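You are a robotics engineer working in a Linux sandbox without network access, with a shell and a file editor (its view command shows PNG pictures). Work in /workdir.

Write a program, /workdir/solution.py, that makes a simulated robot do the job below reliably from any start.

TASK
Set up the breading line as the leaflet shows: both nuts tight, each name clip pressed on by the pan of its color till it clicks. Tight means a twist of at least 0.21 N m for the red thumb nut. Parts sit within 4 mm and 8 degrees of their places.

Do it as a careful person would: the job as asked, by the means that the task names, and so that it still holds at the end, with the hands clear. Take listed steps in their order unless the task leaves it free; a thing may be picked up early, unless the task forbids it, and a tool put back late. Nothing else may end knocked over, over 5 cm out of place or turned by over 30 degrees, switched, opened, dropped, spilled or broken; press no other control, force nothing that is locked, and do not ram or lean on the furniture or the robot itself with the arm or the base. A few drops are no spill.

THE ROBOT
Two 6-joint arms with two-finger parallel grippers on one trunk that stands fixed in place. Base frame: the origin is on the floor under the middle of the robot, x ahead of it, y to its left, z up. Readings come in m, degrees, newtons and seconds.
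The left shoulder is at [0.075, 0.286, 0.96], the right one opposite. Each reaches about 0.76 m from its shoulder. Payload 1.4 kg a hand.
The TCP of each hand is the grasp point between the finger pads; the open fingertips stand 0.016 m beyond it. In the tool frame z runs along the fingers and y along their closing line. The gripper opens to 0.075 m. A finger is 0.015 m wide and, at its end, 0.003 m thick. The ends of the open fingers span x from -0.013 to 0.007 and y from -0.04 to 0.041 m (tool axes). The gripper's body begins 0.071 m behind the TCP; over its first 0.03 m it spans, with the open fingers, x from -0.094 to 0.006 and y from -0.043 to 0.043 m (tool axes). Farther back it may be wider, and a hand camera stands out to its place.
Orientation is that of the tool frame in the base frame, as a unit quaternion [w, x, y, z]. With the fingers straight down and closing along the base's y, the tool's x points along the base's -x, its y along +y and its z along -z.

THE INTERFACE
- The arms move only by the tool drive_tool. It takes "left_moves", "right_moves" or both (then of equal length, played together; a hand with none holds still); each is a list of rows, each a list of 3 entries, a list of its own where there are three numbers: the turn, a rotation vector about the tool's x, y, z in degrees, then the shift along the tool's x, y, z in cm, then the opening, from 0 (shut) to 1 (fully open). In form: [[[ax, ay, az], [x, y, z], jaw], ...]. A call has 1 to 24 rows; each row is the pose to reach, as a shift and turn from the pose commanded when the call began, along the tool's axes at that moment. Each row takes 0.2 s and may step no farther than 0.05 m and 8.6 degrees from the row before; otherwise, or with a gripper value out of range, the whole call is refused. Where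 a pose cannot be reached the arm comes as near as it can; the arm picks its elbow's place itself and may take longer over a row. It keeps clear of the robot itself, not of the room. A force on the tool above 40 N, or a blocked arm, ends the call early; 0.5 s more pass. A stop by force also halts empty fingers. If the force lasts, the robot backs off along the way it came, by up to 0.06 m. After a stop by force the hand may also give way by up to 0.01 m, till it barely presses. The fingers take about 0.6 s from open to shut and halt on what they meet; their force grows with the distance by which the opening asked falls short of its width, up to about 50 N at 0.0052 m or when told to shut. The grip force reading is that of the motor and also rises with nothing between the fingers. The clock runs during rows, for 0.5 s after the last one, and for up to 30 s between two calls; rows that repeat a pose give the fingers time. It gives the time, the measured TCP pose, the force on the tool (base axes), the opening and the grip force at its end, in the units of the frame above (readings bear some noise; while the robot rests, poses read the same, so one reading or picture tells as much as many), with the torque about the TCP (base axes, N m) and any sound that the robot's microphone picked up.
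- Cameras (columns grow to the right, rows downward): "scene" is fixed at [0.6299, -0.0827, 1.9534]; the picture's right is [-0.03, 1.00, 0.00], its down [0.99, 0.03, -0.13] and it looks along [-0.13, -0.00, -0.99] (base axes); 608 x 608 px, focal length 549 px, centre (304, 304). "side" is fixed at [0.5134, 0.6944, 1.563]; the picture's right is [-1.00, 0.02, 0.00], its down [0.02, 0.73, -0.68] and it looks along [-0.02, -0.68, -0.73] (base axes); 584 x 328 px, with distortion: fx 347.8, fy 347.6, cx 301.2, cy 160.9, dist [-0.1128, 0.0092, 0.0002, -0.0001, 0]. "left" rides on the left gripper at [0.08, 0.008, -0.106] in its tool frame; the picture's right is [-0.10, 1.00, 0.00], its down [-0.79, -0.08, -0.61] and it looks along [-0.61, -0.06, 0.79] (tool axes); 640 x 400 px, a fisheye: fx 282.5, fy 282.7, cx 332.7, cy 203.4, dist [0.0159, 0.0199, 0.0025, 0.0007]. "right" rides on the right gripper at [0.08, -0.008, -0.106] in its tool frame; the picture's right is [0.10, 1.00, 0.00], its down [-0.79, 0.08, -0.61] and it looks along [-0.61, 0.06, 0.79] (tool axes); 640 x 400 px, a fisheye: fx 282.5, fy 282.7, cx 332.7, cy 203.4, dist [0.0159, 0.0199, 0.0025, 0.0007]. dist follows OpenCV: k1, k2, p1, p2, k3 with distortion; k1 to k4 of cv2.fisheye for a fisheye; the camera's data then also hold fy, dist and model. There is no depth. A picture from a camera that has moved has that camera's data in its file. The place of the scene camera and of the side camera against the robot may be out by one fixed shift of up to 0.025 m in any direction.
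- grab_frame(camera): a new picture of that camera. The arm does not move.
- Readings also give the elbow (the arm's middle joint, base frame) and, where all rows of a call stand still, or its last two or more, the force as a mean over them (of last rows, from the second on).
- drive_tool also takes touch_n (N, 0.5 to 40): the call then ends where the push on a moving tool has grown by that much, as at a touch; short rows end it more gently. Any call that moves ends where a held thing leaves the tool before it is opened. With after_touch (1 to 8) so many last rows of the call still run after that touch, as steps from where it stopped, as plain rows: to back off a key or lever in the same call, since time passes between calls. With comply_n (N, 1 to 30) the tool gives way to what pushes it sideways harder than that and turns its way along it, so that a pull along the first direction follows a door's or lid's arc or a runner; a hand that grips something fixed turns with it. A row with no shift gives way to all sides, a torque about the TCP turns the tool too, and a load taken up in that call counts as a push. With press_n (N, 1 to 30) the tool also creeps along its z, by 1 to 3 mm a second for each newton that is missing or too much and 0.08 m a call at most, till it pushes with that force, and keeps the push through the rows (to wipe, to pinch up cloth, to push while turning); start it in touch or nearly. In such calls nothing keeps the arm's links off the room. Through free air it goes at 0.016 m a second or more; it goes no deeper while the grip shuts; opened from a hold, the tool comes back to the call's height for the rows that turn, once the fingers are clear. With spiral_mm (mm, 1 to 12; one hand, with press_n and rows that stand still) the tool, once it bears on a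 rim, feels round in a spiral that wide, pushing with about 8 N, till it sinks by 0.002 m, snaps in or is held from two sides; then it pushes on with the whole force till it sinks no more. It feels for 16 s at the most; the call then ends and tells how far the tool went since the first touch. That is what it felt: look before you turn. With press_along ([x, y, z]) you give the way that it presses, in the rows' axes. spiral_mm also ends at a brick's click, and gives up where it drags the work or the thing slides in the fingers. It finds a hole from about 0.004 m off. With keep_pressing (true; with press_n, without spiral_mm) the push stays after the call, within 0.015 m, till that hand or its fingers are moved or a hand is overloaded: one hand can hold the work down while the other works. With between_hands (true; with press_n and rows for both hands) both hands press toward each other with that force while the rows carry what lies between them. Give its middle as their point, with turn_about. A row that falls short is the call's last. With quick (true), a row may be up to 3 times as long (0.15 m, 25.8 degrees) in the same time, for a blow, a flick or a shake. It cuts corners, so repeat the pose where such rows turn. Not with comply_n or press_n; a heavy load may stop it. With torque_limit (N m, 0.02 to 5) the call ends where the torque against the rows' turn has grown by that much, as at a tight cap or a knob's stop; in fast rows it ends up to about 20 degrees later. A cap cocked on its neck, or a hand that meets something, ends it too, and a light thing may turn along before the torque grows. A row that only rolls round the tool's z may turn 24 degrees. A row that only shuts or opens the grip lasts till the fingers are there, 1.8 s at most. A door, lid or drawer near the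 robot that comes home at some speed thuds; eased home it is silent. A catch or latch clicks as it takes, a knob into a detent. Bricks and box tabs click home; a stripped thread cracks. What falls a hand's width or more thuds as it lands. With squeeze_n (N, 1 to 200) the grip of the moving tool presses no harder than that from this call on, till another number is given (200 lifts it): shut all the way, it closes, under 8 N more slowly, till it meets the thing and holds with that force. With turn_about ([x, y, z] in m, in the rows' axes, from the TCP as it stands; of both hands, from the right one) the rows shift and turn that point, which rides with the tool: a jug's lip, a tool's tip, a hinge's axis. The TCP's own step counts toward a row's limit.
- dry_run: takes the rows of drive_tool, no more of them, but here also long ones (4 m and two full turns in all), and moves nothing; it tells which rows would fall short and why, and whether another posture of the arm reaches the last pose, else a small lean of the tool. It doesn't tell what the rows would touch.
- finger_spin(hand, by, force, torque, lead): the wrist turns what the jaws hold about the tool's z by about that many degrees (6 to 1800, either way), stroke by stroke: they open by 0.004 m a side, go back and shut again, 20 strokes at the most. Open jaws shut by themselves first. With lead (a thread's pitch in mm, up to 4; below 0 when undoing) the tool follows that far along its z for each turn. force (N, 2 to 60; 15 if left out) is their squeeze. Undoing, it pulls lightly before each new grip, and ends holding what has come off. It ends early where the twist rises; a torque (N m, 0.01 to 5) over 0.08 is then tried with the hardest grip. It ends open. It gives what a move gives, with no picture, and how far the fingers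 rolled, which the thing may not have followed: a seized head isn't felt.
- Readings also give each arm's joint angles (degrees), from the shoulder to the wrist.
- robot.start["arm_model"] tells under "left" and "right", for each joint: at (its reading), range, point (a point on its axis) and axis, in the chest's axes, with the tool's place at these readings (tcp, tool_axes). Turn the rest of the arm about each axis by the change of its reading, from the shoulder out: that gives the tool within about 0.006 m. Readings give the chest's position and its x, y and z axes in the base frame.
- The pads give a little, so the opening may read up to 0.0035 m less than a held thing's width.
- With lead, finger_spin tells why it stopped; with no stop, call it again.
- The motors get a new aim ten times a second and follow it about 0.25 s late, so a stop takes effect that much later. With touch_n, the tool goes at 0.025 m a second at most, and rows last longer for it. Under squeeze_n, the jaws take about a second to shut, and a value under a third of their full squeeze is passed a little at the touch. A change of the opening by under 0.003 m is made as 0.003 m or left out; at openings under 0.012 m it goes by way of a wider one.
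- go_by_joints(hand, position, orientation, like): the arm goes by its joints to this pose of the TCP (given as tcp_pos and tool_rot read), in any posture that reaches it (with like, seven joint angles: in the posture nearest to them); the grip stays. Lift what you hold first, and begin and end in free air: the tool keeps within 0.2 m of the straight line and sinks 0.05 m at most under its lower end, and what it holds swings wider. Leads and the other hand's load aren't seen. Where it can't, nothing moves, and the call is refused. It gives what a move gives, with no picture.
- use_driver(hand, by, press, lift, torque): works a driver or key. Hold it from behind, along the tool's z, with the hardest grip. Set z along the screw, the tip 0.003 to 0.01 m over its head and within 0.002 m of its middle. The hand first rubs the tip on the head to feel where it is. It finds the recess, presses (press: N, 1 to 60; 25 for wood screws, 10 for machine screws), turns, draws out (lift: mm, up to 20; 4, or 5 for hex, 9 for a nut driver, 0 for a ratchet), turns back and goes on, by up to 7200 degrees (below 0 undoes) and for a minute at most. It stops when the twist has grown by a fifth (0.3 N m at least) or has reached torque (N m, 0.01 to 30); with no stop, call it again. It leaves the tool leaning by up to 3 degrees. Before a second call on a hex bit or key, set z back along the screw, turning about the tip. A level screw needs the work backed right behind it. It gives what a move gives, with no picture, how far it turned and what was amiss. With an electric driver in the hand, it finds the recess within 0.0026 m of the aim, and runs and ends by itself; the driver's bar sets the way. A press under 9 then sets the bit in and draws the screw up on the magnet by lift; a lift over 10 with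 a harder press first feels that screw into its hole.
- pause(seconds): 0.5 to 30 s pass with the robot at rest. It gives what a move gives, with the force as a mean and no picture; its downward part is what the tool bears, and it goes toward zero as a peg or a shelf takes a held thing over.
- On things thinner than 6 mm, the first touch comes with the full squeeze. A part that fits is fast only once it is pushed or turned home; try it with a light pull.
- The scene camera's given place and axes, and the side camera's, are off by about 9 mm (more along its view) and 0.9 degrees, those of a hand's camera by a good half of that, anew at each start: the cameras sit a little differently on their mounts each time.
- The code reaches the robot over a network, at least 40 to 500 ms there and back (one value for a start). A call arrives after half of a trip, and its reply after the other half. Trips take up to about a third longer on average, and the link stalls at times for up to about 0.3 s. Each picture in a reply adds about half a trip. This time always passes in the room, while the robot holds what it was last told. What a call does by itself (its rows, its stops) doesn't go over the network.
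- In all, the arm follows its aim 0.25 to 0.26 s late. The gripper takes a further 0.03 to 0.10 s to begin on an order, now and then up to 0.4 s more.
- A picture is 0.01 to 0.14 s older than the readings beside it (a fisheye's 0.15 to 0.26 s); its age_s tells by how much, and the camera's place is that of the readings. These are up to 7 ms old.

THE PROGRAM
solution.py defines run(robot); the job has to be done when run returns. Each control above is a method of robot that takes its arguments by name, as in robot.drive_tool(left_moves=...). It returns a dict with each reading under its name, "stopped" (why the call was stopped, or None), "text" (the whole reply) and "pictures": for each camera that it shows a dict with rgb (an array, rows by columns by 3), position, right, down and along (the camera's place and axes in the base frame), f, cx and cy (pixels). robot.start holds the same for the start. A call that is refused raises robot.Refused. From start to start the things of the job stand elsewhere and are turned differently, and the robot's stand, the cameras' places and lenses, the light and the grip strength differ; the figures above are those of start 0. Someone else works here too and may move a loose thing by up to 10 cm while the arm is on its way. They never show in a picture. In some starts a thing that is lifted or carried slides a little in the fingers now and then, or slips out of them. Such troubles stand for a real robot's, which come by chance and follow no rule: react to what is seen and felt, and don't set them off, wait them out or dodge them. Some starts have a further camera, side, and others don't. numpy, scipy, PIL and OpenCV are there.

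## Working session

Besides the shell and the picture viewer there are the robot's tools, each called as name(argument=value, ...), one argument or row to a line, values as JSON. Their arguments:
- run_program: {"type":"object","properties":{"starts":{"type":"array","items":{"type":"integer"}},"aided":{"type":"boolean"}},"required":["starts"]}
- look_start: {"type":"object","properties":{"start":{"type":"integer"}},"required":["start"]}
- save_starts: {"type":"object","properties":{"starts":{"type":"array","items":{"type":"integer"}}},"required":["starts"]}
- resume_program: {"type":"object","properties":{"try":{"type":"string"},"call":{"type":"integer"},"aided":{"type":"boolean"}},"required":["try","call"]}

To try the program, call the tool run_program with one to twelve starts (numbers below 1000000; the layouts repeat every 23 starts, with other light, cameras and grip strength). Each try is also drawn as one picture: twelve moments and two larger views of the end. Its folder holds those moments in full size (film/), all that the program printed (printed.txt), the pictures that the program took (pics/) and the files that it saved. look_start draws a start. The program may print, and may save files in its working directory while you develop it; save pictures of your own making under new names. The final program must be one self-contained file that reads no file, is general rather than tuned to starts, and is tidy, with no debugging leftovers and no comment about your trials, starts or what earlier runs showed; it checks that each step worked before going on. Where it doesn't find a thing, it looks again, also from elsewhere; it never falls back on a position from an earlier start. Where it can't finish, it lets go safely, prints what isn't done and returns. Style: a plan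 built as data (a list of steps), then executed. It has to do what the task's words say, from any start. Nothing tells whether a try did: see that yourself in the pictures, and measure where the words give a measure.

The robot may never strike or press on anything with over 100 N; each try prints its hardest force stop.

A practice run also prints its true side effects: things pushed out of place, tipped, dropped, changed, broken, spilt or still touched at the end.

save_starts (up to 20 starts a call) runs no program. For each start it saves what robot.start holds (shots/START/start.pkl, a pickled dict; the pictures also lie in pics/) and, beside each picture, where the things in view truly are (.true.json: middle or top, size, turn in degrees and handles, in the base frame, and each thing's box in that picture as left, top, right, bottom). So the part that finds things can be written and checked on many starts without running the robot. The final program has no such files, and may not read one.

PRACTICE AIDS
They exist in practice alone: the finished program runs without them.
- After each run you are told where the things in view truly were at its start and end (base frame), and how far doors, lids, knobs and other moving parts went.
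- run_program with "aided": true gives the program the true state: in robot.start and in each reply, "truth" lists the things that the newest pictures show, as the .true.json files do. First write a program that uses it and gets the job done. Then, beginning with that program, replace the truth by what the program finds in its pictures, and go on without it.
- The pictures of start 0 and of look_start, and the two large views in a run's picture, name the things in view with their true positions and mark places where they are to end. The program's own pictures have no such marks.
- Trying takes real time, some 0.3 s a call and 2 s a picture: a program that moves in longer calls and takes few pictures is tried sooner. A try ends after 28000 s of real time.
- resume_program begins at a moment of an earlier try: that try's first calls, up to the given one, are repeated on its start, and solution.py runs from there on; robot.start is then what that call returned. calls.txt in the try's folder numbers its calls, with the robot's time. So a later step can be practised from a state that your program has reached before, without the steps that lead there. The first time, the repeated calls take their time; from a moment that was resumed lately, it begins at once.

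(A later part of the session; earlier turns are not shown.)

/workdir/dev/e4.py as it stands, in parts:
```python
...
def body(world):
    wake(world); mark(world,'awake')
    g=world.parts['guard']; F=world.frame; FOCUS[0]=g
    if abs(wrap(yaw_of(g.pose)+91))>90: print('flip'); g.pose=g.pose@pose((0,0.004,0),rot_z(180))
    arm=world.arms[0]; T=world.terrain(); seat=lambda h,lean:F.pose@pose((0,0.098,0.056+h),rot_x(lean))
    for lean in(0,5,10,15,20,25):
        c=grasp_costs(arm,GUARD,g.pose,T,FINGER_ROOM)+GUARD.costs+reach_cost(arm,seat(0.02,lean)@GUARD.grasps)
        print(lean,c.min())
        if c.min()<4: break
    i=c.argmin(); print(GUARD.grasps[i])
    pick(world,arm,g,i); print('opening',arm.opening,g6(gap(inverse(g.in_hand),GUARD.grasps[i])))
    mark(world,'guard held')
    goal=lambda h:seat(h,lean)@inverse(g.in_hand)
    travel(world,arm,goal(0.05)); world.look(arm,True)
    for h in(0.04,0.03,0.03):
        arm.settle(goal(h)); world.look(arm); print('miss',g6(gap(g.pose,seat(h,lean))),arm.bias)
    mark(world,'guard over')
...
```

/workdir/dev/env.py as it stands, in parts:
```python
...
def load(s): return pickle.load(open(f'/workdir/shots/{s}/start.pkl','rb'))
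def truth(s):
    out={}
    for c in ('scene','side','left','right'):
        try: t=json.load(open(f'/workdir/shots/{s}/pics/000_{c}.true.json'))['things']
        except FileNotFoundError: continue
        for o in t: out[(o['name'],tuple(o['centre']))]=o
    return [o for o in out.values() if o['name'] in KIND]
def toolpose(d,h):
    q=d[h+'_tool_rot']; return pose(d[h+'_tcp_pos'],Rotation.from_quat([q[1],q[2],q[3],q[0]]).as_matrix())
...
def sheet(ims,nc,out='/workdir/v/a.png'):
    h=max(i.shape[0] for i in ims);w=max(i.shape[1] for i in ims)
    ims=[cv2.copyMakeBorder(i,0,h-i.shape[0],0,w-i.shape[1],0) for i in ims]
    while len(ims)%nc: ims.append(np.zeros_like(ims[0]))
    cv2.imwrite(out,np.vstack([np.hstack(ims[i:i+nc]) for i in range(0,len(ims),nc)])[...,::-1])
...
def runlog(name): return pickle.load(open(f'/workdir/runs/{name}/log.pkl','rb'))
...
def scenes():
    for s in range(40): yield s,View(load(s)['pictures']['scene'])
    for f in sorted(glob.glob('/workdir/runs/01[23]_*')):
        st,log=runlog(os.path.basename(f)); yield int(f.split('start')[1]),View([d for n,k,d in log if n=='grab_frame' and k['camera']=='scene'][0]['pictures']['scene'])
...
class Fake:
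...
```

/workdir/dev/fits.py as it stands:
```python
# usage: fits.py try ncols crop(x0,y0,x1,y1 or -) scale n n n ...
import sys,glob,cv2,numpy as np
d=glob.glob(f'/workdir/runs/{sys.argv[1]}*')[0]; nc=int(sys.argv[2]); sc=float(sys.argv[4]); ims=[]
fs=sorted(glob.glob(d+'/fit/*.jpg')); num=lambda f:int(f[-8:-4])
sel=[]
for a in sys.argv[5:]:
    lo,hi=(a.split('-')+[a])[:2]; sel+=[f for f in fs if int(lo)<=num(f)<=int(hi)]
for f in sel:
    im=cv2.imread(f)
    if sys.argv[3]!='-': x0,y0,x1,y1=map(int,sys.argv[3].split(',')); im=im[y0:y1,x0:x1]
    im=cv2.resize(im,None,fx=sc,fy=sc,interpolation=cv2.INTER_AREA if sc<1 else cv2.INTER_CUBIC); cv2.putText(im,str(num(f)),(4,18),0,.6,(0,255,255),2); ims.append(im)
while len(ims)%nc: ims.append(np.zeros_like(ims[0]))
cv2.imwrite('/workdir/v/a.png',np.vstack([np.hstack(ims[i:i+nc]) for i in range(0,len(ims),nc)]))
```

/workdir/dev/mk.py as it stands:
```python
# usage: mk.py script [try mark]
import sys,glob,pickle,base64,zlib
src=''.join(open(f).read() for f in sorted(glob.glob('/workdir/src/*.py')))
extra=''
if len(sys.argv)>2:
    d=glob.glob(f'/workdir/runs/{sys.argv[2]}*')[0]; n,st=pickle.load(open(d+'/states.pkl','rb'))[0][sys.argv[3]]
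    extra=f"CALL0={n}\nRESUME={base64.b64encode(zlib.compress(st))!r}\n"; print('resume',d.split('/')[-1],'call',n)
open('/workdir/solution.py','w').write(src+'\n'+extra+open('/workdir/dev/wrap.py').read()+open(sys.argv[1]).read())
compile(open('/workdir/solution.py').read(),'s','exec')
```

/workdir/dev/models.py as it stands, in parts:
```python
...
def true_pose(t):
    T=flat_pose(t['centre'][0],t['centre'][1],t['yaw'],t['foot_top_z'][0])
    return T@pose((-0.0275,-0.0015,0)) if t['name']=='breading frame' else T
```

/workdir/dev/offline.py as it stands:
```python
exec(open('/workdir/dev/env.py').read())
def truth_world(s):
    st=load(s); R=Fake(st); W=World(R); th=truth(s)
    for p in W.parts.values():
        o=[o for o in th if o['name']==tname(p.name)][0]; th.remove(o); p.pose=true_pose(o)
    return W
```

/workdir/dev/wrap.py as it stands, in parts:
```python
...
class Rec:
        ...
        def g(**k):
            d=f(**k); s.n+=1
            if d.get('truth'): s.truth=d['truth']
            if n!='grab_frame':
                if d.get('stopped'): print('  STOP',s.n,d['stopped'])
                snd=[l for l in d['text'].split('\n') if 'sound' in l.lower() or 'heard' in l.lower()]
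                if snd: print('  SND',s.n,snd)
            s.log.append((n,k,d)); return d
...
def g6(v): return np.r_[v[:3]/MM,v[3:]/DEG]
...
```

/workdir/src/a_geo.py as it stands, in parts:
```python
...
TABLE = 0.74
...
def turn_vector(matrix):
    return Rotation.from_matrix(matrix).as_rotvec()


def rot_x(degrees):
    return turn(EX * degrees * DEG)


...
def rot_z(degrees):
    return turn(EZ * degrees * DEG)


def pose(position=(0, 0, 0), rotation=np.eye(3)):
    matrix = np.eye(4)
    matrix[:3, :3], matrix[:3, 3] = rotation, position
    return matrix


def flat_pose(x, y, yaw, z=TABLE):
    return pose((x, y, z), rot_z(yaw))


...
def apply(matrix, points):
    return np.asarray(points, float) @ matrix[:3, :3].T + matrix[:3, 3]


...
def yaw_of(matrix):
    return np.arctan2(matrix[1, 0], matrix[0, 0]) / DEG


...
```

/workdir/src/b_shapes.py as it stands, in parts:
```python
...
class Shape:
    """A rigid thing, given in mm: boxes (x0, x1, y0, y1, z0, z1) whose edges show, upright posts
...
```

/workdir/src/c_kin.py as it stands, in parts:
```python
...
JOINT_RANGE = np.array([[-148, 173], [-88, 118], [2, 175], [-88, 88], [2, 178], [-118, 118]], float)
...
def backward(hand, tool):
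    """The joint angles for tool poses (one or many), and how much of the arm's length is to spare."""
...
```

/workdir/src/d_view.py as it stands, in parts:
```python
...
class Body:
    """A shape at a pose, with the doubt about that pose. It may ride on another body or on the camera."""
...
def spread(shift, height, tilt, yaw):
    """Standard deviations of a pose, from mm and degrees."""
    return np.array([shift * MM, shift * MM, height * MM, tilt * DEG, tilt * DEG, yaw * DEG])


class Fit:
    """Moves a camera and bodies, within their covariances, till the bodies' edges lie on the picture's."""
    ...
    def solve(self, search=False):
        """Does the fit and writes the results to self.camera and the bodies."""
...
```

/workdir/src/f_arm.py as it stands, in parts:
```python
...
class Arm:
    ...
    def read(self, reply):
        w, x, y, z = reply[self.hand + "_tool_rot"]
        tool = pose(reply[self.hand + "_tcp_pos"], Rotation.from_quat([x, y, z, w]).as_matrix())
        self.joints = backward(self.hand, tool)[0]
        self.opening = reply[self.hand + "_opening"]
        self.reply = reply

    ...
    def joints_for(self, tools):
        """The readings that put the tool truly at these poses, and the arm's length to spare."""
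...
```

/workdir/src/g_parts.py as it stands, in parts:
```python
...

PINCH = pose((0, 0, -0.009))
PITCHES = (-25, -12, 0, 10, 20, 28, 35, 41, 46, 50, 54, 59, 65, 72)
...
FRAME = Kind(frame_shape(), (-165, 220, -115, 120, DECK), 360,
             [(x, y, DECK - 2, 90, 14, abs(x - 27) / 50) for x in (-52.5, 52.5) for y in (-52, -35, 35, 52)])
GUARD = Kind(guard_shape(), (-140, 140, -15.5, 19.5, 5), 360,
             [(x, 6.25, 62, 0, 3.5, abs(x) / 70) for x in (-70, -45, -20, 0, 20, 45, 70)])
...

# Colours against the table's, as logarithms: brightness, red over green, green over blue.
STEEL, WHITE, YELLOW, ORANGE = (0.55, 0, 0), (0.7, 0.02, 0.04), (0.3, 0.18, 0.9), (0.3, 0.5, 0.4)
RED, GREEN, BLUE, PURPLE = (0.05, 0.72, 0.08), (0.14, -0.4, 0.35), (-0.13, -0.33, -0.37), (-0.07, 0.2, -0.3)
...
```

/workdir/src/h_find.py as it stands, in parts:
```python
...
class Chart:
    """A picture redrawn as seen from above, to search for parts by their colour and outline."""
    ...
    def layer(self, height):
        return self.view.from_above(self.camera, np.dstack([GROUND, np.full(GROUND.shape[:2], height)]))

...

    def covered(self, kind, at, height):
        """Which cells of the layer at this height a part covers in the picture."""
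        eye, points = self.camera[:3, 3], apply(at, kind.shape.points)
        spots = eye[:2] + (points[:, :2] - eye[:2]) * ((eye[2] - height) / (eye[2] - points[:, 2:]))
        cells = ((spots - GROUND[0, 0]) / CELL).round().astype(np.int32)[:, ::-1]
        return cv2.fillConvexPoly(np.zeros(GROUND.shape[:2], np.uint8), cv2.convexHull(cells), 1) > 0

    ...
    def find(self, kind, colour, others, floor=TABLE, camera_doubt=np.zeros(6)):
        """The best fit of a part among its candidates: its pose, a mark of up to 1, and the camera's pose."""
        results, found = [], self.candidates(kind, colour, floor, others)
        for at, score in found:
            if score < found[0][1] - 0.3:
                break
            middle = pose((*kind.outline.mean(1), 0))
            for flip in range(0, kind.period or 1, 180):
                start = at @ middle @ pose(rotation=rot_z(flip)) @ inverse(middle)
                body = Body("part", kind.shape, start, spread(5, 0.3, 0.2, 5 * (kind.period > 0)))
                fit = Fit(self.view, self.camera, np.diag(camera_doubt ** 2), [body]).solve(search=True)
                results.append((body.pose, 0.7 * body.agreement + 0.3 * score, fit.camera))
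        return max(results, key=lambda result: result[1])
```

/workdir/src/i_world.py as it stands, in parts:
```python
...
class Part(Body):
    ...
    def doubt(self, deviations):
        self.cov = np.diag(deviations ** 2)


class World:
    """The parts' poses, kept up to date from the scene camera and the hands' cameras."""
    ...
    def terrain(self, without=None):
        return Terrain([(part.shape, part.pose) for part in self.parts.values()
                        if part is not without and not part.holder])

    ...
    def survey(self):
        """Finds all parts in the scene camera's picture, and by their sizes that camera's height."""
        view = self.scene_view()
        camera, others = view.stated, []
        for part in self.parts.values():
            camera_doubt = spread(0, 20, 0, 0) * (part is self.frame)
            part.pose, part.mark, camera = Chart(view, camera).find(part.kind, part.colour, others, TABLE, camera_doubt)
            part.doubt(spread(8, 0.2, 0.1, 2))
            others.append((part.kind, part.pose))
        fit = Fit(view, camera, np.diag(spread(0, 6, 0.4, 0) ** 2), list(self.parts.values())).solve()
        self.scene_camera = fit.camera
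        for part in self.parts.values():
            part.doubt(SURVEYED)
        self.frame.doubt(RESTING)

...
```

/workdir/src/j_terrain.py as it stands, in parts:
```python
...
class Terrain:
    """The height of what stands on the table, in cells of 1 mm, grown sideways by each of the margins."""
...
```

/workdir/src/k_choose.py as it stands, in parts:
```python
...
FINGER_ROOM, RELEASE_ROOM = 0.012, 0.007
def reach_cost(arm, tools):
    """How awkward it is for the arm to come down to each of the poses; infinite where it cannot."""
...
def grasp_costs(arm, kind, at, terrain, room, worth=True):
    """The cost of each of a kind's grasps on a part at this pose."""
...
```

run_program(
  starts=[21],
  aided=true,
)

```text
start 21: the program ran to its end; ended at 168 s after 47 calls; force stops 1, the hardest at 42 N; side effects: none; picture: runs/014_start21/film.png
truly, at the start (base frame, m): breading frame middle [0.571, 0.168, 0.778], turned -91.0 degrees; white breading pan middle [0.464, 0.555, 0.765], turned 10.0 degrees; yellow breading pan middle [0.638, 0.485, 0.765], turned -68.0 degrees; orange breading pan middle [0.324, 0.551, 0.765], turned -4.0 degrees; sifting grid middle [0.664, -0.127, 0.761], turned 148.0 degrees; draining grid middle [0.463, -0.118, 0.761], turned 158.0 degrees; drip bridge middle [0.536, -0.301, 0.755], turned -83.0 degrees; drip bridge middle [0.294, -0.069, 0.755], turned -172.0 degrees; fork cup middle [0.453, -0.235, 0.782], turned 120.0 degrees; splash guard middle [0.363, 0.183, 0.777], turned -91.0 degrees; starch name clip middle [0.271, 0.207, 0.747], turned 174.0 degrees; egg name clip middle [0.27, 0.286, 0.747], turned 91.0 degrees; crumbs name clip middle [0.275, 0.147, 0.747], turned 106.0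 degrees; red thumb nut middle [0.321, 0.404, 0.748], turned -36.0 degrees; red thumb nut middle [0.302, 0.074, 0.748], turned 37.0 degrees
truly, at the end (base frame, m): breading frame middle [0.571, 0.168, 0.778], turned -91.0 degrees; white breading pan middle [0.464, 0.555, 0.765], turned 10.0 degrees; yellow breading pan middle [0.638, 0.485, 0.765], turned -68.0 degrees; orange breading pan middle [0.324, 0.551, 0.765], turned -4.0 degrees; sifting grid middle [0.664, -0.127, 0.761], turned 148.0 degrees; draining grid middle [0.463, -0.118, 0.761], turned 158.0 degrees; drip bridge middle [0.536, -0.301, 0.755], turned -83.0 degrees; drip bridge middle [0.294, -0.069, 0.755], turned -172.0 degrees; fork cup middle [0.453, -0.235, 0.782], turned 120.0 degrees; splash guard middle [0.363, 0.183, 0.777], turned -91.0 degrees; starch name clip middle [0.271, 0.207, 0.747], turned 174.0 degrees; egg name clip middle [0.27, 0.286, 0.747], turned 91.0 degrees; crumbs name clip middle [0.275, 0.147, 0.747], turned 106.0 degrees; red thumb nut middle [0.321, 0.404, 0.748], turned -36.0 degrees; red thumb nut middle [0.302, 0.074, 0.748], turned 37.0 degrees; breading line leaflet middle [0.854, 0.284, 0.873], turned -89.0 degrees
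  look 11 [-12.5 -23.9   1.1  -1.   -1.1  -5.9] frame 0.65/526 None
  look 13 [10.9  1.7  0.3  0.6 -0.4  0.2] frame 0.65/465 None
  look 17 [-18.9 -35.    1.6  -0.1  -2.3  -0.1] frame 0.61/399 None
  look 19 [-7.6  3.1 -2.4 -1.1  0.4 -0.1] frame 0.60/452 None
MARK awake 21
0 inf
5 inf
10 inf
15 inf
20 inf
25 inf
[[-0.9  0.  -0.4 -0.1]
 [ 0.   1.   0.   0. ]
 [ 0.4  0.  -0.9  0.1]
 [ 0.   0.   0.   1. ]]
  look 25 [-2.8 -1.9 -3.   0.2  0.2  0.4] frame 0.77/328 guard 0.00/0
  look 34 [-0.9 -4.2  1.6  0.2  0.  -0.2] frame 0.78/328 guard 0.00/0
  look 43 [-0.8 -3.6  3.2  0.2 -0.  -0.2] frame 0.78/329 guard 0.00/0
  STOP 46 stopped in row 4 (left hand): the force on the tool passed its limit at 42 N (the readings are from after the stop); the commanded pose is now the measured one
world)
         ~~~~^^^^^^^
  File "solution.py", line 1145, in body
    pick(world,arm,g,i); print('opening',arm.opening,g6(gap(inverse(g.in_hand),GUARD.grasps[i])))
    ~~~~^^^^^^^^^^^^^^^
  File "solution.py", line 1049, in pick
    reach_for(world, arm, part, kind.grasps[index], kind.widths[index])
    ~~~~~~~~~^^^^^^^^^^^^^^^^^^^^^^^^^^^^^^^^^^^^^^^^^^^^^^^^^^^^^^^^^^
  File "solution.py", line 1044, in reach_for
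    arm.settle(part.pose @ grasp)
    ~~~~~~~~~~^^^^^^^^^^^^^^^^^^^
  File "solution.py", line 651, in settle
    self.line(tool, hold=4)
    ~~~~~~~~~^^^^^^^^^^^^^^
  File "solution.py", line 643, in line
    self.follow(self.straight(self.tool, tool, step)[1:], **options)
    ~~~~~~~~~~~^^^^^^^^^^^^^^^^^^^^^^^^^^^^^^^^^^^^^^^^^^^^^^^^^^^^^
  File "solution.py", line 627, in follow
    self.send(commands, hold, **options)
    ~~~~~~~~~^^^^^^^^^^^^^^^^^^^^^^^^^^^
  File "solution.py", line 609, in send
    raise Trouble(f"the {self.hand} arm was stopped: {reason}")
<run_path>.Trouble: the left arm was stopped: stopped in row 4 (left hand): the force on the tool passed its limit at 42 N (the readings are from after the stop); the commanded pose is now the measured one
```

```bash
cd /workdir && cat >> dev/offline.py <<'EOF'
def _restore(world,st):
    arms={a.hand:a for a in world.arms}; vars(world).update(st['world'])
    for n,d in st['parts'].items():
        p=world.parts[n]; vars(p).update(d); p.holder=arms.get(p.holder)
    for h,d in st['arms'].items():
        a=arms[h]; vars(a).update(d); a.load=world.parts.get(a.load)
def rundir(t): return glob.glob(f'/workdir/runs/{t}*')[0]
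def state_world(t,mark):
    d=rundir(t); S,L=pickle.load(open(d+'/states.pkl','rb')); st=pickle.load(open(d+'/log.pkl','rb'))[0]
    W=World(Fake(load(0))); _restore(W,pickle.loads(S[mark][1] if isinstance(mark,str) else [l for l in L if l[0]==abs(mark)][0][3 if mark>0 else 2])); return W
EOF
cat > t.py <<'EOF'
exec(open('/workdir/dev/offline.py').read())
W=state_world('014','awake'); g=W.parts['guard']; arm=W.arms[0]; T=W.terrain(); F=W.frame
print(arm.errors,g6(arm.residual),F.pose[:3,3]*1000,yaw_of(g.pose))
print(grasp_costs(arm,GUARD,g.pose,T,FINGER_ROOM).min(),reach_cost(arm,g.pose@GUARD.grasps).min())
for lean in(0,10,20,25,30):
    tools=F.pose@pose((0,0.098,0.076),rot_x(lean))@GUARD.grasps
    q,s=arm.joints_for(tools); room=np.minimum(q - JOINT_RANGE[:, 0], JOINT_RANGE[:, 1] - q).min(-1)
    i=np.where(room>5,s,-9).argmax(); print(lean,s[i]*1000,q[i],reach_cost(arm,tools).min())
EOF
python t.py
```

```text
[ 0.06 -0.72  0.15 -0.37 -0.74 -5.69 -0.01 -0.03 -0.    0.01  0.03] [ 0.7   0.51 -0.4   0.24  0.03  0.06] [556.64 159.81 740.03] -95.00520942350936
inf inf
0 -81.61014728959748 [  2.18  82.32  13.58  82.05  18.37 -80.9 ] inf
10 -39.26266283091506 [  4.73  78.75  13.58  72.95  32.14 -77.39] inf
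20 7.835048888073404 [  7.23  67.25  33.58  53.73  42.77 -75.53] inf
25 32.89966485743317 [  4.53  53.73  54.73  46.07  63.85 -80.68] 0.685542461641976
30 59.94037718892537 [  4.66  46.61  69.37  34.09  72.17 -80.89] 0.11161885865553312
```

```bash
cd /workdir && cat > t.py <<'EOF'
exec(open('/workdir/dev/offline.py').read())
W=state_world('014','awake')
for p in W.parts.values(): print(p.name,p.pose[:3,3]*1000,round(yaw_of(p.pose)),round(p.mark,2))
EOF
python t.py; ls runs/014_start21/pics
```

```text
frame [556.64 159.81 740.03] -91 0.66
white pan [452.4  518.04 740.  ] 10 0.56
yellow pan [624.13 447.38 739.85] 111 0.73
orange pan [312.28 515.39 740.02] -4 0.75
guard [942.1  164.32 740.08] -95 0.41
sifting grid [ 648.76 -163.27  739.33] 148 0.74
draining grid [ 448.31 -154.25  739.52] 157 0.73
bridge 1 [ 520.61 -338.02  739.92] 97 0.85
bridge 2 [ 279.26 -104.51  740.42] 7 0.81
nut 1 [308.63 368.37 739.98] 0 0.85
nut 2 [287.85  38.42 740.09] 0 0.82
egg clip [257.11 252.03 739.99] 91 0.8
crumbs clip [791.04 118.41 740.08] -1 0.63
starch clip [257.64 172.15 740.03] 174 0.74
cup [ 437.97 -271.22  739.67] 0 0.58
000_left.json
000_left.png
000_right.json
000_right.png
000_scene.json
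000_scene.png
000_side.json
000_side.png
003_left.json
003_left.png
010_right.json
010_right.png
013_scene.json
013_scene.png
016_left.json
016_left.png
019_left.json
019_left.png
025_right.json
025_right.png
028_right.json
028_right.png
037_left.json
037_left.png
050_left.json
050_left.png
063_left.json
063_left.png
```

View /workdir/runs/014_start21/pics/013_scene.png

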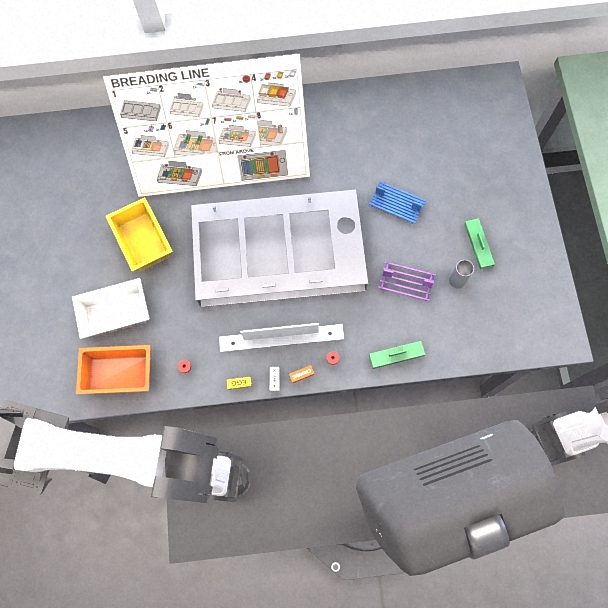

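```bash
cd /workdir && cat > t.py <<'EOF'
exec(open('/workdir/dev/offline.py').read())
st,log=runlog('014_start21')
for n,k,d in log:
    if d and d.get('truth'):
        t=d['truth']; t=t if isinstance(t,list) else t.get('things',t)
        L=[o for o in t if 'leaf' in str(o)]
        if L: print(n,k if n=='grab_frame' else '',L[:1]); break
print([ (n,type(d.get('truth'))) for n,k,d in log if d][:12]); print(log[-2][2]['text'][:1500])
for s in range(40):
    for f in glob.glob(f'shots/{s}/pics/*.true.json'):
        for o in json.load(open(f))['things']:
            if o['name'] not in KIND: print(s,f[-14:],o)
ims=[]
for s,v in scenes():
    if s in(1,2,3,6,9,12,15,17,19,22,47,48,55,60,65,68):
        ch=Chart(v,v.stated); c,sh=ch.layer(TABLE); ims.append((c*sh[...,None]).clip(0,255).astype('u1')[::-1,::-1])
sheet(ims,4)
EOF
python t.py | cut -c1-400
```

```text
drive_tool  [{'name': 'breading line leaflet', 'centre': [0.854, 0.284, 0.873], 'size': [0.42, 0.193, 0.265], 'yaw': -89.0, 'tilt': 0, 'foot_top_z': [0.74, 1.005]}]
[('go_by_joints', <class 'list'>), ('drive_tool', <class 'list'>), ('grab_frame', <class 'list'>), ('drive_tool', <class 'list'>), ('go_by_joints', <class 'list'>), ('drive_tool', <class 'list'>), ('grab_frame', <class 'list'>), ('drive_tool', <class 'list'>), ('grab_frame', <class 'list'>), ('drive_tool', <class 'list'>), ('grab_frame', <class 'list'>), ('drive_tool', <class 'list'>)]
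time_s: 167.3
left_tcp_pos: [0.5705, 0.3315, 0.7856]
left_tool_rot: [-0.183, 0.693, 0.682, 0.142]
left_ft_force: [-5.8, 0.0, 0.8]
left_torque: [0.05, -0.01, -0.03]
left_opening: 0.0151
left_grasp_force: 0.1
left_joint angles: [9.0, 82.9, 0.0, 21.9, 82.9, 115.7, -80.2]
left_elbow: [0.3389, 0.2557, 0.992]
right_tcp_pos: [0.1295, -0.5676, 1.0602]
right_tool_rot: [0.1, 0.608, 0.783, -0.08]
right_ft_force: [0.7, -0.2, 0.3]
right_torque: [-0.01, 0.01, 0.02]
right_opening: 0.0749
right_grasp_force: 0.0
right_joint angles: [-75.3, -0.2, 0.0, 85.6, 80.0, 90.4, 0.3]
right_elbow: [0.0648, -0.318, 1.2239]
left joints allow a turn about the tool's z of: [30.0, 0.0]
chest position: [0.0, 0.0, 0.9601]
chest axes: [[1.0, 0.0, 0.0], [0.0, 1.0, 0.0], [0.0, 0.0, 1.0]]
stops so far: 1, the hardest at 42 N
stopped in row 4 (left hand): the force on the tool passed its limit at 42 N (the readings are from after the stop); the commanded pose is now the measured one
```

View /workdir/v/a.png

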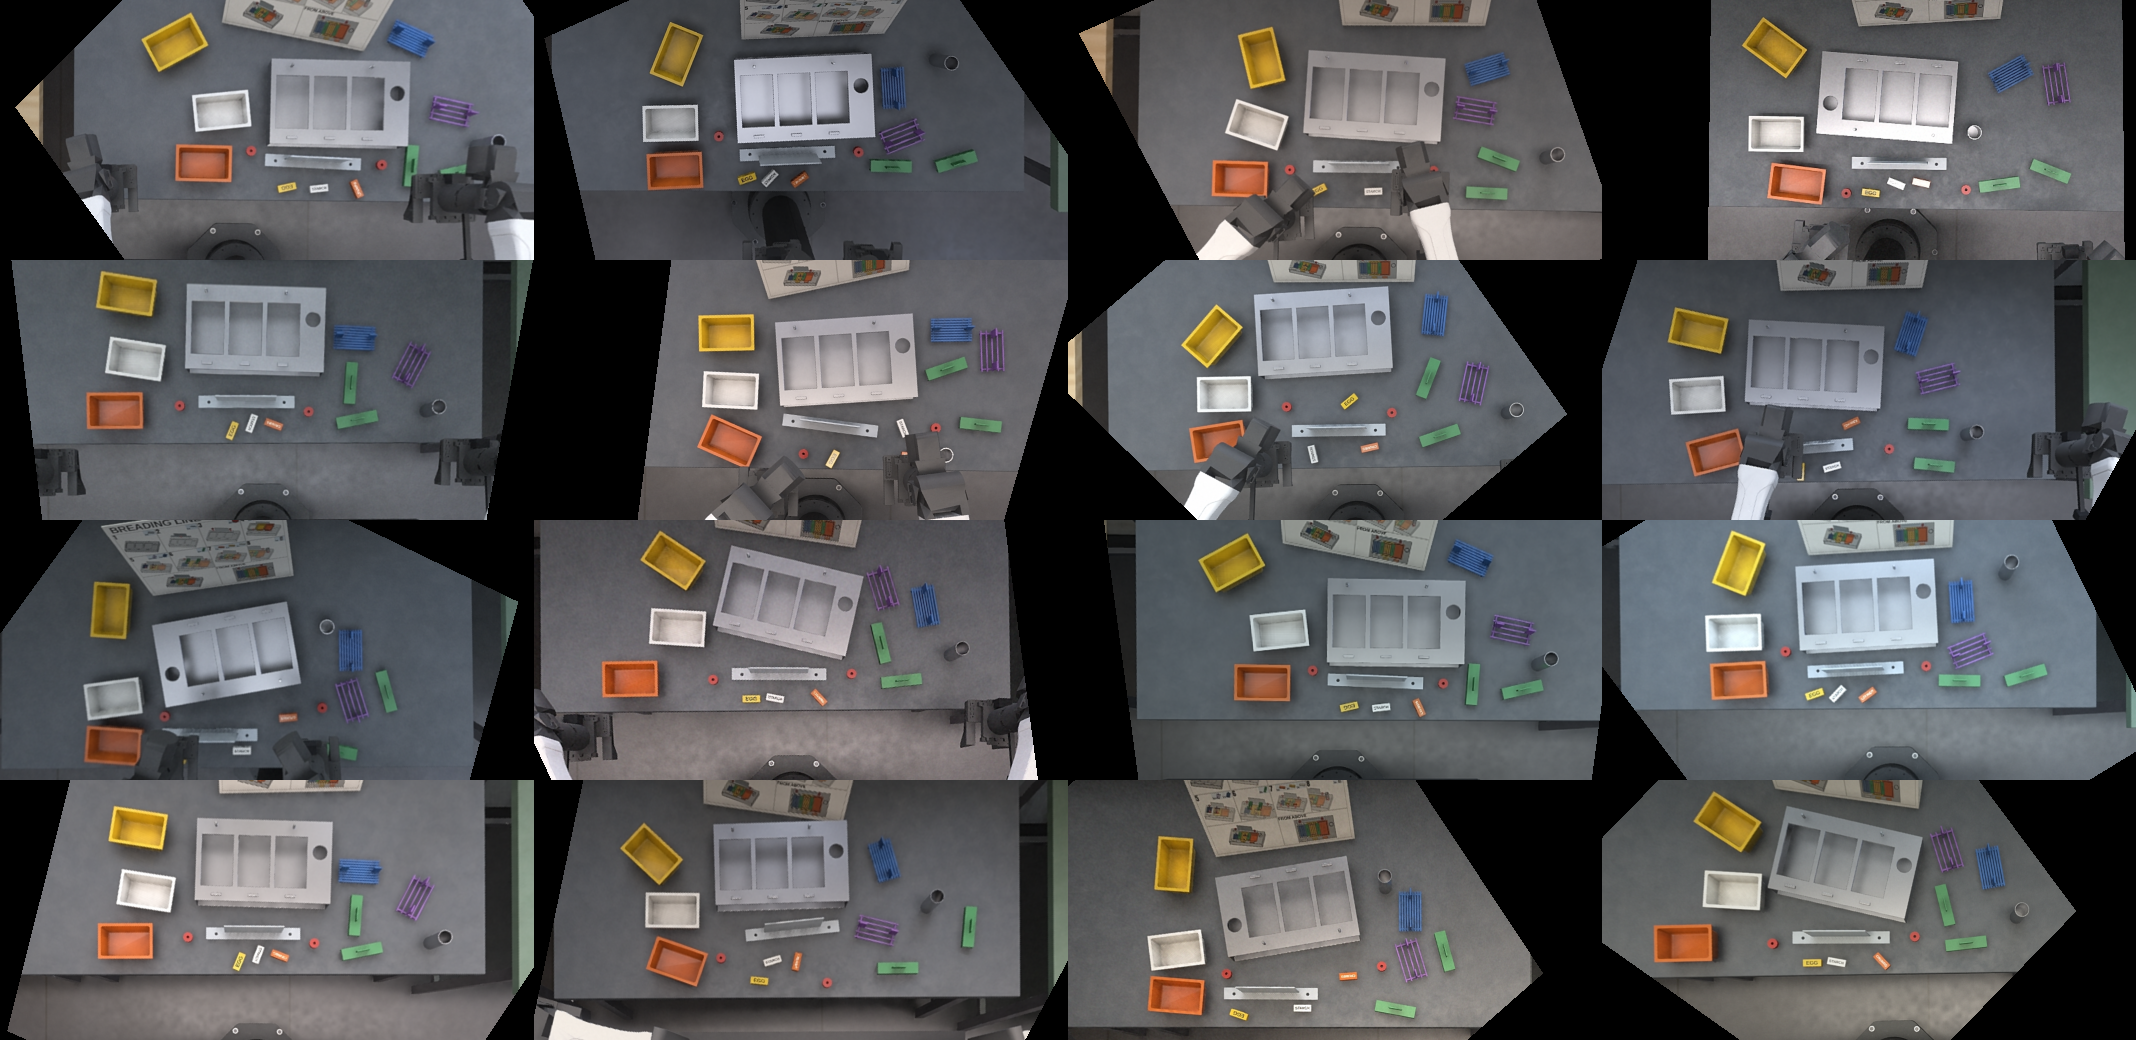

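```bash
cd /workdir && python - <<'EOF'
p='/workdir/src/g_parts.py'; s=open(p).read()
s=s.replace('''PINCH = pose(''','''def leaflet_shape():
    sheet = [[(x * 210, y * 134, y * 265) for x, y in ((-1, 0), (1, 0), (1, 1), (-1, 1), (-1, 0))]]
    return Shape(lines=sheet, blocks=[(-210, 210, 27 * k + 27, 195, 0, 53 * k + 53) for k in range(5)], spacing=6)


PINCH = pose(''',1)
s=s.replace('''
# Colours against''','''LEAFLET = leaflet_shape()

# Colours against''')
open(p,'w').write(s)
p='/workdir/src/h_find.py'; s=open(p).read()
s=s.replace("def covered(self, kind, at, height):","def covered(self, shape, at, height):").replace("apply(at, kind.shape.points)","apply(at, shape.points)")
s=s.replace('''        return max(results, key=lambda result: result[1])
''','''        return max(results, key=lambda result: result[1])

    def find_leaflet(self, frame):
        """The leaflet, which stands somewhere behind the frame, by its outline."""
        x, y = apply(frame, (*FRAME.outline.mean(1), 0))[:2]
        starts = itertools.product((0.19, 0.25), (-0.12, 0, 0.12), (-102, -90, -78))
        sheets = [Body("leaflet", LEAFLET, flat_pose(x + ahead, y + aside, yaw), spread(25, 1, 0.7, 4))
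                  for ahead, aside, yaw in starts]
        return max(sheets, key=lambda sheet: Fit(self.view, self.camera, np.zeros((6, 6)), [sheet]).solve(True).score)
''')
open(p,'w').write(s)
EOF
cat > t.py <<'EOF'
exec(open('/workdir/dev/offline.py').read())
ims=[];cams=pickle.load(open('cams.pkl','rb'))
for s,v in scenes():
    if s in(1,2,3,6,9,12,15,17,19,22,47,48,55,60,65,68,21,0,29,35):
        t0=time.time(); ch=Chart(v,cams[s]); F=true_pose([o for o in truth(s%23) if o['name']=='breading frame'][0]); L=ch.find_leaflet(F)
        print(s,'%.1f'%(time.time()-t0),round(L.agreement,2),round(L.seen),(L.pose[:3,3]-apply(F,(.0275,0,0)))*1000,round(yaw_of(L.pose)),g6(np.r_[0,0,0,turn_vector(rot_z(-yaw_of(L.pose))@L.pose[:3,:3])])[3:5])
        c,sh=ch.layer(TABLE); c=(c*sh[...,None]).clip(0,255).astype('u1'); m=ch.covered(LEAFLET,L.pose,TABLE); c[m&~(cv2.erode(m.astype('u1'),np.ones((3,3)))>0)]=(255,0,255); ims.append(c[::-1,::-1][:130,60:-60])
sheet(ims,4)
EOF
python t.py
```

```text
0 1.4 0.73 118 [251.08  19.34  -0.81] -97 [ 2.57 -1.29]
1 1.4 0.74 138 [214.71 116.52   1.81] -101 [-0.16 -0.89]
2 1.4 0.71 136 [172.25 -31.33  -0.92] -87 [ 0.11 -0.21]
3 1.2 0.73 133 [ 234.92 -110.12    3.96] -90 [-0.58 -0.72]
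6 1.3 0.89 115 [ 227.2  -115.18    2.02] -86 [-1.68 -0.33]
9 1.4 0.67 124 [239.58 -87.55   1.53] -87 [-0.31 -0.39]
12 1.3 0.87 135 [234.65  24.7    2.45] -78 [-1.54 -0.54]
15 1.1 0.74 130 [173.52 -55.56   3.56] -90 [-1.27  1.04]
17 1.4 0.76 119 [ 246.6  -111.21    2.27] -90 [-0.58 -0.78]
19 1.4 0.76 134 [197.69  16.86   0.27] -81 [-2.94  0.73]
21 1.4 0.82 122 [199.6  116.3    2.65] -89 [-1.83  0.42]
22 1.4 0.75 116 [219.23   3.34   1.42] -96 [-0.78  1.12]
29 1.5 0.83 116 [ 228.1  -114.96    1.85] -86 [-1.58 -0.18]
35 1.2 0.76 124 [234.58  24.82  -1.61] -78 [3.33 0.51]
47 1.6 0.76 123 [211.31 116.59   1.  ] -98 [-0.98  1.34]
48 1.3 0.77 138 [182.93 -32.5    2.7 ] -87 [-0.71  0.48]
55 1.5 0.82 121 [243.35 -82.93   2.91] -90 [-0.94 -1.32]
60 1.5 0.71 114 [180.89  17.14   1.16] -96 [-0.78  1.3 ]
65 1.4 0.81 134 [205.    18.95   1.86] -81 [-1.09  0.87]
68 1.2 0.76 133 [222.42   8.38   0.22] -97 [-1.07  1.33]
```

View /workdir/v/a.png

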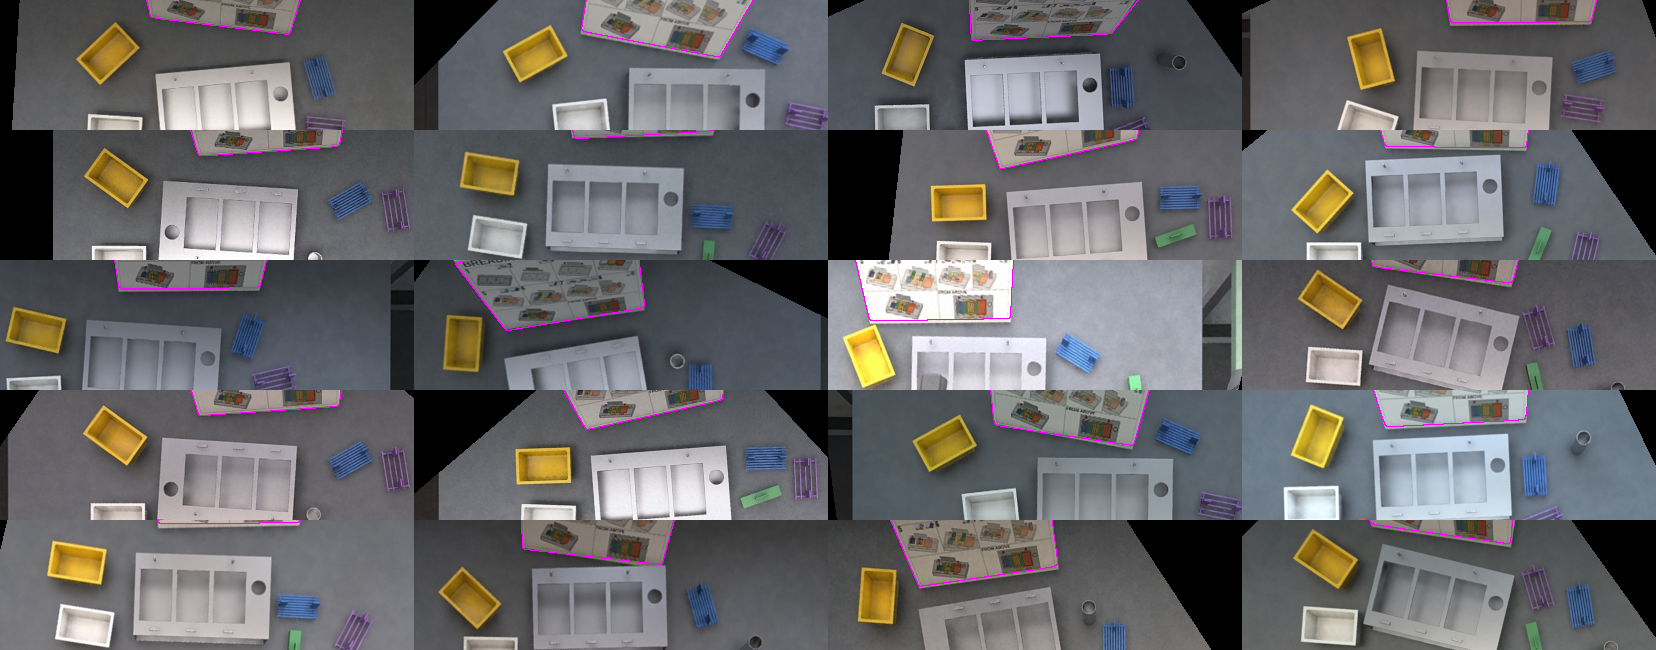

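```bash
cd /workdir && python - <<'EOF'
p='/workdir/src/i_world.py'; s=open(p).read()
a=s.index("        camera, others = view.stated, []"); b=s.index("        fit = Fit(view, camera, np.diag(spread(0, 6")
s=s[:a]+'''        self.frame.pose, self.frame.mark, camera = Chart(view, view.stated).find(FRAME, STEEL, [], TABLE, spread(0, 20, 0, 0))
        chart = Chart(view, camera)
        self.leaflet = chart.find_leaflet(self.frame.pose).pose
        others = [(LEAFLET, self.leaflet)]
        for part in self.parts.values():
            if part is not self.frame:
                part.pose, part.mark, _ = chart.find(part.kind, part.colour, others)
            part.doubt(spread(8, 0.2, 0.1, 2))
            others.append((part.shape, part.pose))
'''+s[b:]
s=s.replace('''        return Terrain([(part.shape, part.pose) for part in self.parts.values()
                        if part is not without and not part.holder])''','''        things = [(part.shape, part.pose) for part in self.parts.values() if part is not without and not part.holder]
        return Terrain(things + [(LEAFLET, self.leaflet @ pose((0, -0.04, 0)))])''')
open(p,'w').write(s)
p='/workdir/dev/e4.py'; s=open(p).read()
s=s.replace("    i=c.argmin();","    assert c.min()<6\n    i=c.argmin();").replace("(0,5,10,15,20,25)","(0,10,20,22,25)")
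open(p,'w').write(s)
p='/workdir/dev/offline.py'; s=open(p).read()
s=s.replace("p.pose=true_pose(o)\n","p.pose=true_pose(o)\n    W.leaflet=LEAF[s%23]\n").replace("def truth_world","LEAF=pickle.load(open('/workdir/leaf.pkl','rb'))\ndef truth_world")
open(p,'w').write(s)
EOF
cat > t.py <<'EOF'
exec(open('/workdir/dev/env.py').read())
cams=pickle.load(open('cams.pkl','rb')); L={}
for s,v in scenes():
    if s<23: L[s]=Chart(v,cams[s]).find_leaflet(true_pose([o for o in truth(s%23) if o['name']=='breading frame'][0])).pose
pickle.dump(L,open('leaf.pkl','wb'))
EOF
python t.py; python dev/mk.py dev/e4.py
```

```text
(no output)
```

run_program(
  starts=[21],
  aided=true,
)

```text
start 21: the program ran to its end; ended at 127 s after 47 calls; force stops 0; side effects: bl guard is still touched; picture: runs/015_start21/film.png
truly, at the start (base frame, m): breading frame middle [0.571, 0.168, 0.778], turned -91.0 degrees; white breading pan middle [0.464, 0.555, 0.765], turned 10.0 degrees; yellow breading pan middle [0.638, 0.485, 0.765], turned -68.0 degrees; orange breading pan middle [0.324, 0.551, 0.765], turned -4.0 degrees; sifting grid middle [0.664, -0.127, 0.761], turned 148.0 degrees; draining grid middle [0.463, -0.118, 0.761], turned 158.0 degrees; drip bridge middle [0.536, -0.301, 0.755], turned -83.0 degrees; drip bridge middle [0.294, -0.069, 0.755], turned -172.0 degrees; fork cup middle [0.453, -0.235, 0.782], turned 120.0 degrees; splash guard middle [0.363, 0.183, 0.777], turned -91.0 degrees; starch name clip middle [0.271, 0.207, 0.747], turned 174.0 degrees; egg name clip middle [0.27, 0.286, 0.747], turned 91.0 degrees; crumbs name clip middle [0.275, 0.147, 0.747], turned 106.0 degrees; red thumb nut middle [0.321, 0.404, 0.748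], turned -36.0 degrees; red thumb nut middle [0.302, 0.074, 0.748], turned 37.0 degrees
truly, at the end (base frame, m): breading frame middle [0.571, 0.168, 0.778], turned -91.0 degrees; white breading pan middle [0.464, 0.555, 0.765], turned 10.0 degrees; yellow breading pan middle [0.638, 0.485, 0.765], turned -68.0 degrees; orange breading pan middle [0.324, 0.551, 0.765], turned -4.0 degrees; sifting grid middle [0.664, -0.127, 0.761], turned 148.0 degrees; draining grid middle [0.463, -0.118, 0.761], turned 158.0 degrees; drip bridge middle [0.536, -0.301, 0.755], turned -83.0 degrees; drip bridge middle [0.294, -0.069, 0.755], turned -172.0 degrees; fork cup middle [0.453, -0.235, 0.782], turned 120.0 degrees; splash guard middle [0.655, 0.19, 0.863], turned -91.0 degrees; starch name clip middle [0.271, 0.207, 0.747], turned 174.0 degrees; egg name clip middle [0.27, 0.286, 0.747], turned 91.0 degrees; crumbs name clip middle [0.275, 0.147, 0.747], turned 106.0 degrees; red thumb nut middle [0.321, 0.404, 0.748], turned -36.0 degrees; red thumb nut middle [0.302, 0.074, 0.748], turned 37.0 degrees; breading line leaflet middle [0.854, 0.284, 0.873], turned -89.0 degrees
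  look 11 [-12.6 -23.9   0.4  -0.9  -1.2  -5.9] frame 0.65/525 None
  look 13 [ 9.5  1.4  0.3  0.7 -0.6  0.2] frame 0.66/467 None
  look 17 [-18.7 -34.    0.6  -0.1  -2.3  -0.2] frame 0.62/400 None
  look 19 [-7.6  1.8 -1.5 -1.1  0.2 -0.1] frame 0.60/424 None
MARK awake 21
0 inf
10 inf
20 inf
22 inf
25 1.8438762938278188
[[-0.9  0.   0.3 -0. ]
 [ 0.   1.   0.   0. ]
 [-0.3  0.  -0.9  0.1]
 [ 0.   0.   0.   1. ]]
  look 24 [-0.7 -0.4  1.5  0.4 -0.3  0.1] frame 0.66/496 guard 0.84/154
  look 26 [-0.7 -1.7  0.8  0.2 -0.1 -0.3] frame 0.65/466 guard 0.68/171
  look 28 [ 0.2 -0.8  0.5  0.2 -0.1 -0.3] frame 0.66/473 guard 0.69/172
  look 31 [ 0.3 -0.4  0.   0.2 -0.  -0.3] frame 0.66/518 guard 0.72/121
opening 0.0036 [ 0.7 -0.4 -1.3  0.5  0.3 -0.2]
MARK guard held 31
  look 33 [-0.8  1.1 -2.4 -0.1  0.3 -0.1] frame 0.69/518 guard 0.57/122
  look 37 [ 0.1  3.4 -1.5  0.   0.3  0.1] frame 0.68/516 guard 0.55/122
miss [ 0.8  2.6 -2.2  0.1  0.1  0.1] [-0.1 -0.6 -0.2 -1.1 -0.  -0.1]
  look 42 [-0.3  1.8 -1.6 -0.   0.2  0. ] frame 0.67/505 guard 0.46/122
miss [-1.4 -1.8 -2.2 -0.   0.4 -0. ] [ 0.1 -1.4  0.2 -1.5 -0.  -0. ]
  look 47 [-0.3  1.6  0.5 -0.   0.   0.2] frame 0.68/516 guard 0.49/121
miss [ 0.7 -3.   3.  -0.2 -0.3 -0.1] [ 0.1 -1.  -0.3 -1.1  0.  -0. ]
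MARK guard over 47
```

```bash
cd /workdir && python dev/fits.py 015 2 - 0.75 24 28 31 47; cat > dev/jl.py <<'EOF'
# joint log: jl.py try from to
exec(open('/workdir/dev/offline.py').read())
d=rundir(sys.argv[1]); st,log=pickle.load(open(d+'/log.pkl','rb')); n=int(sys.argv[4]) if len(sys.argv)>4 else 0
np.set_printoptions(precision=2)
for name,k,r in log:
    if name=='note': continue
    n+=1
    if int(sys.argv[2])<=n<=int(sys.argv[3]) and name!='grab_frame':
        h='left' if 'left_moves' in k or k.get('hand')=='left' else 'right'
        print(n,name[:5],len(k.get(h+'_moves',[])),backward(h,toolpose(r,h))[0],np.array(r[h+'_tcp_pos'])*1000,r[h+'_ft_force'],r[h+'_torque'],r[h+'_opening'],r['stopped'] or '')
EOF
python dev/jl.py 015 22 47
```

```text
22 drive 24 [  3.24  16.54 112.48  45.71  74.07 -55.69] [379.9 271.2 860.3] [0.2, 1.3, 2.4] [0.09, 0.04, 0.04] 0.0151 
23 drive 8 [ 17.84  19.05 117.81  38.72  71.36 -66.25] [358.7 188.1 826.7] [-0.3, 1.3, 2.8] [0.06, 0.06, 0.04] 0.0151 
25 drive 6 [ 17.47  21.89 118.6   35.45  70.9  -66.91] [361.  188.3 809.1] [-0.4, -1.0, 1.8] [0.1, 0.06, 0.04] 0.0151 
27 drive 5 [ 16.89  22.17 118.53  35.06  70.64 -66.79] [363.2 190.2 808. ] [-4.7, 0.0, 1.3] [0.08, 0.02, -0.01] 0.0151 
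29 drive 5 [ 16.83  22.55 118.19  35.07  70.52 -66.77] [364.4 189.8 807.2] [-4.3, -0.4, 0.5] [0.13, -0.03, 0.0] 0.0036 
30 drive 5 [ 16.73  20.3  116.48  39.2   70.47 -66.74] [364.2 190.3 825.3] [-0.6, -0.7, -5.1] [0.01, -0.04, -0.03] 0.0036 
32 drive 21 [  9.15  55.88  43.48  55.04  73.5  -75.98] [638.1 200.5 901.4] [-11.0, 0.9, -3.6] [-0.05, 0.01, 0.01] 0.0036 
34 drive 5 [  9.49  55.77  45.73  52.79  74.17 -76.63] [639.  199.  892.7] [8.3, -1.6, -0.2] [-0.07, 0.08, 0.05] 0.0036 
35 drive 5 [  9.48  55.72  45.86  52.15  74.14 -76.37] [640.9 198.6 893.5] [6.0, -0.1, -0.5] [0.01, 0.08, -0.03] 0.0036 
36 drive 5 [  9.49  55.58  46.09  51.45  74.13 -76.45] [642.9 198.2 894.6] [8.4, -1.2, 0.6] [0.01, 0.05, -0.05] 0.0036 
38 drive 5 [  9.55  55.48  48.62  49.25  74.25 -76.2 ] [641.7 198.1 883.8] [8.8, -0.6, -1.4] [-0.01, 0.07, -0.07] 0.0036 
39 drive 5 [  9.9   55.5   48.64  49.26  74.15 -76.07] [640.8 194.2 883.5] [7.6, -0.8, -1.5] [0.03, 0.01, -0.01] 0.0036 
40 drive 5 [  9.56  55.42  48.84  49.04  73.85 -76.5 ] [641.7 196.8 883.5] [10.0, -2.1, -0.3] [0.04, 0.08, 0.04] 0.0036 
41 drive 5 [  9.9   55.56  48.17  49.62  74.   -76.03] [641.  193.7 885.1] [-0.7, -0.2, -4.2] [-0.03, -0.05, -0.08] 0.0036 
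43 drive 5 [  9.59  55.34  48.51  49.29  74.13 -76.17] [642.  197.2 885.9] [8.9, -1.7, -0.2] [-0.01, 0.04, -0.01] 0.0036 
44 drive 5 [  9.95  54.75  48.9   48.87  73.96 -76.19] [642.1 192.9 890.1] [4.5, -0.1, -1.7] [0.05, 0.1, 0.0] 0.0036 
45 drive 5 [  9.69  55.02  48.66  48.96  73.97 -76.14] [642.8 195.6 888.7] [1.8, 0.5, 0.5] [0.04, 0.07, 0.04] 0.0036 
46 drive 5 [  9.96  55.16  48.4   49.2   73.83 -76.26] [642.2 192.4 888.5] [-7.0, 0.9, -2.1] [0.07, -0.04, 0.07] 0.0036 
```

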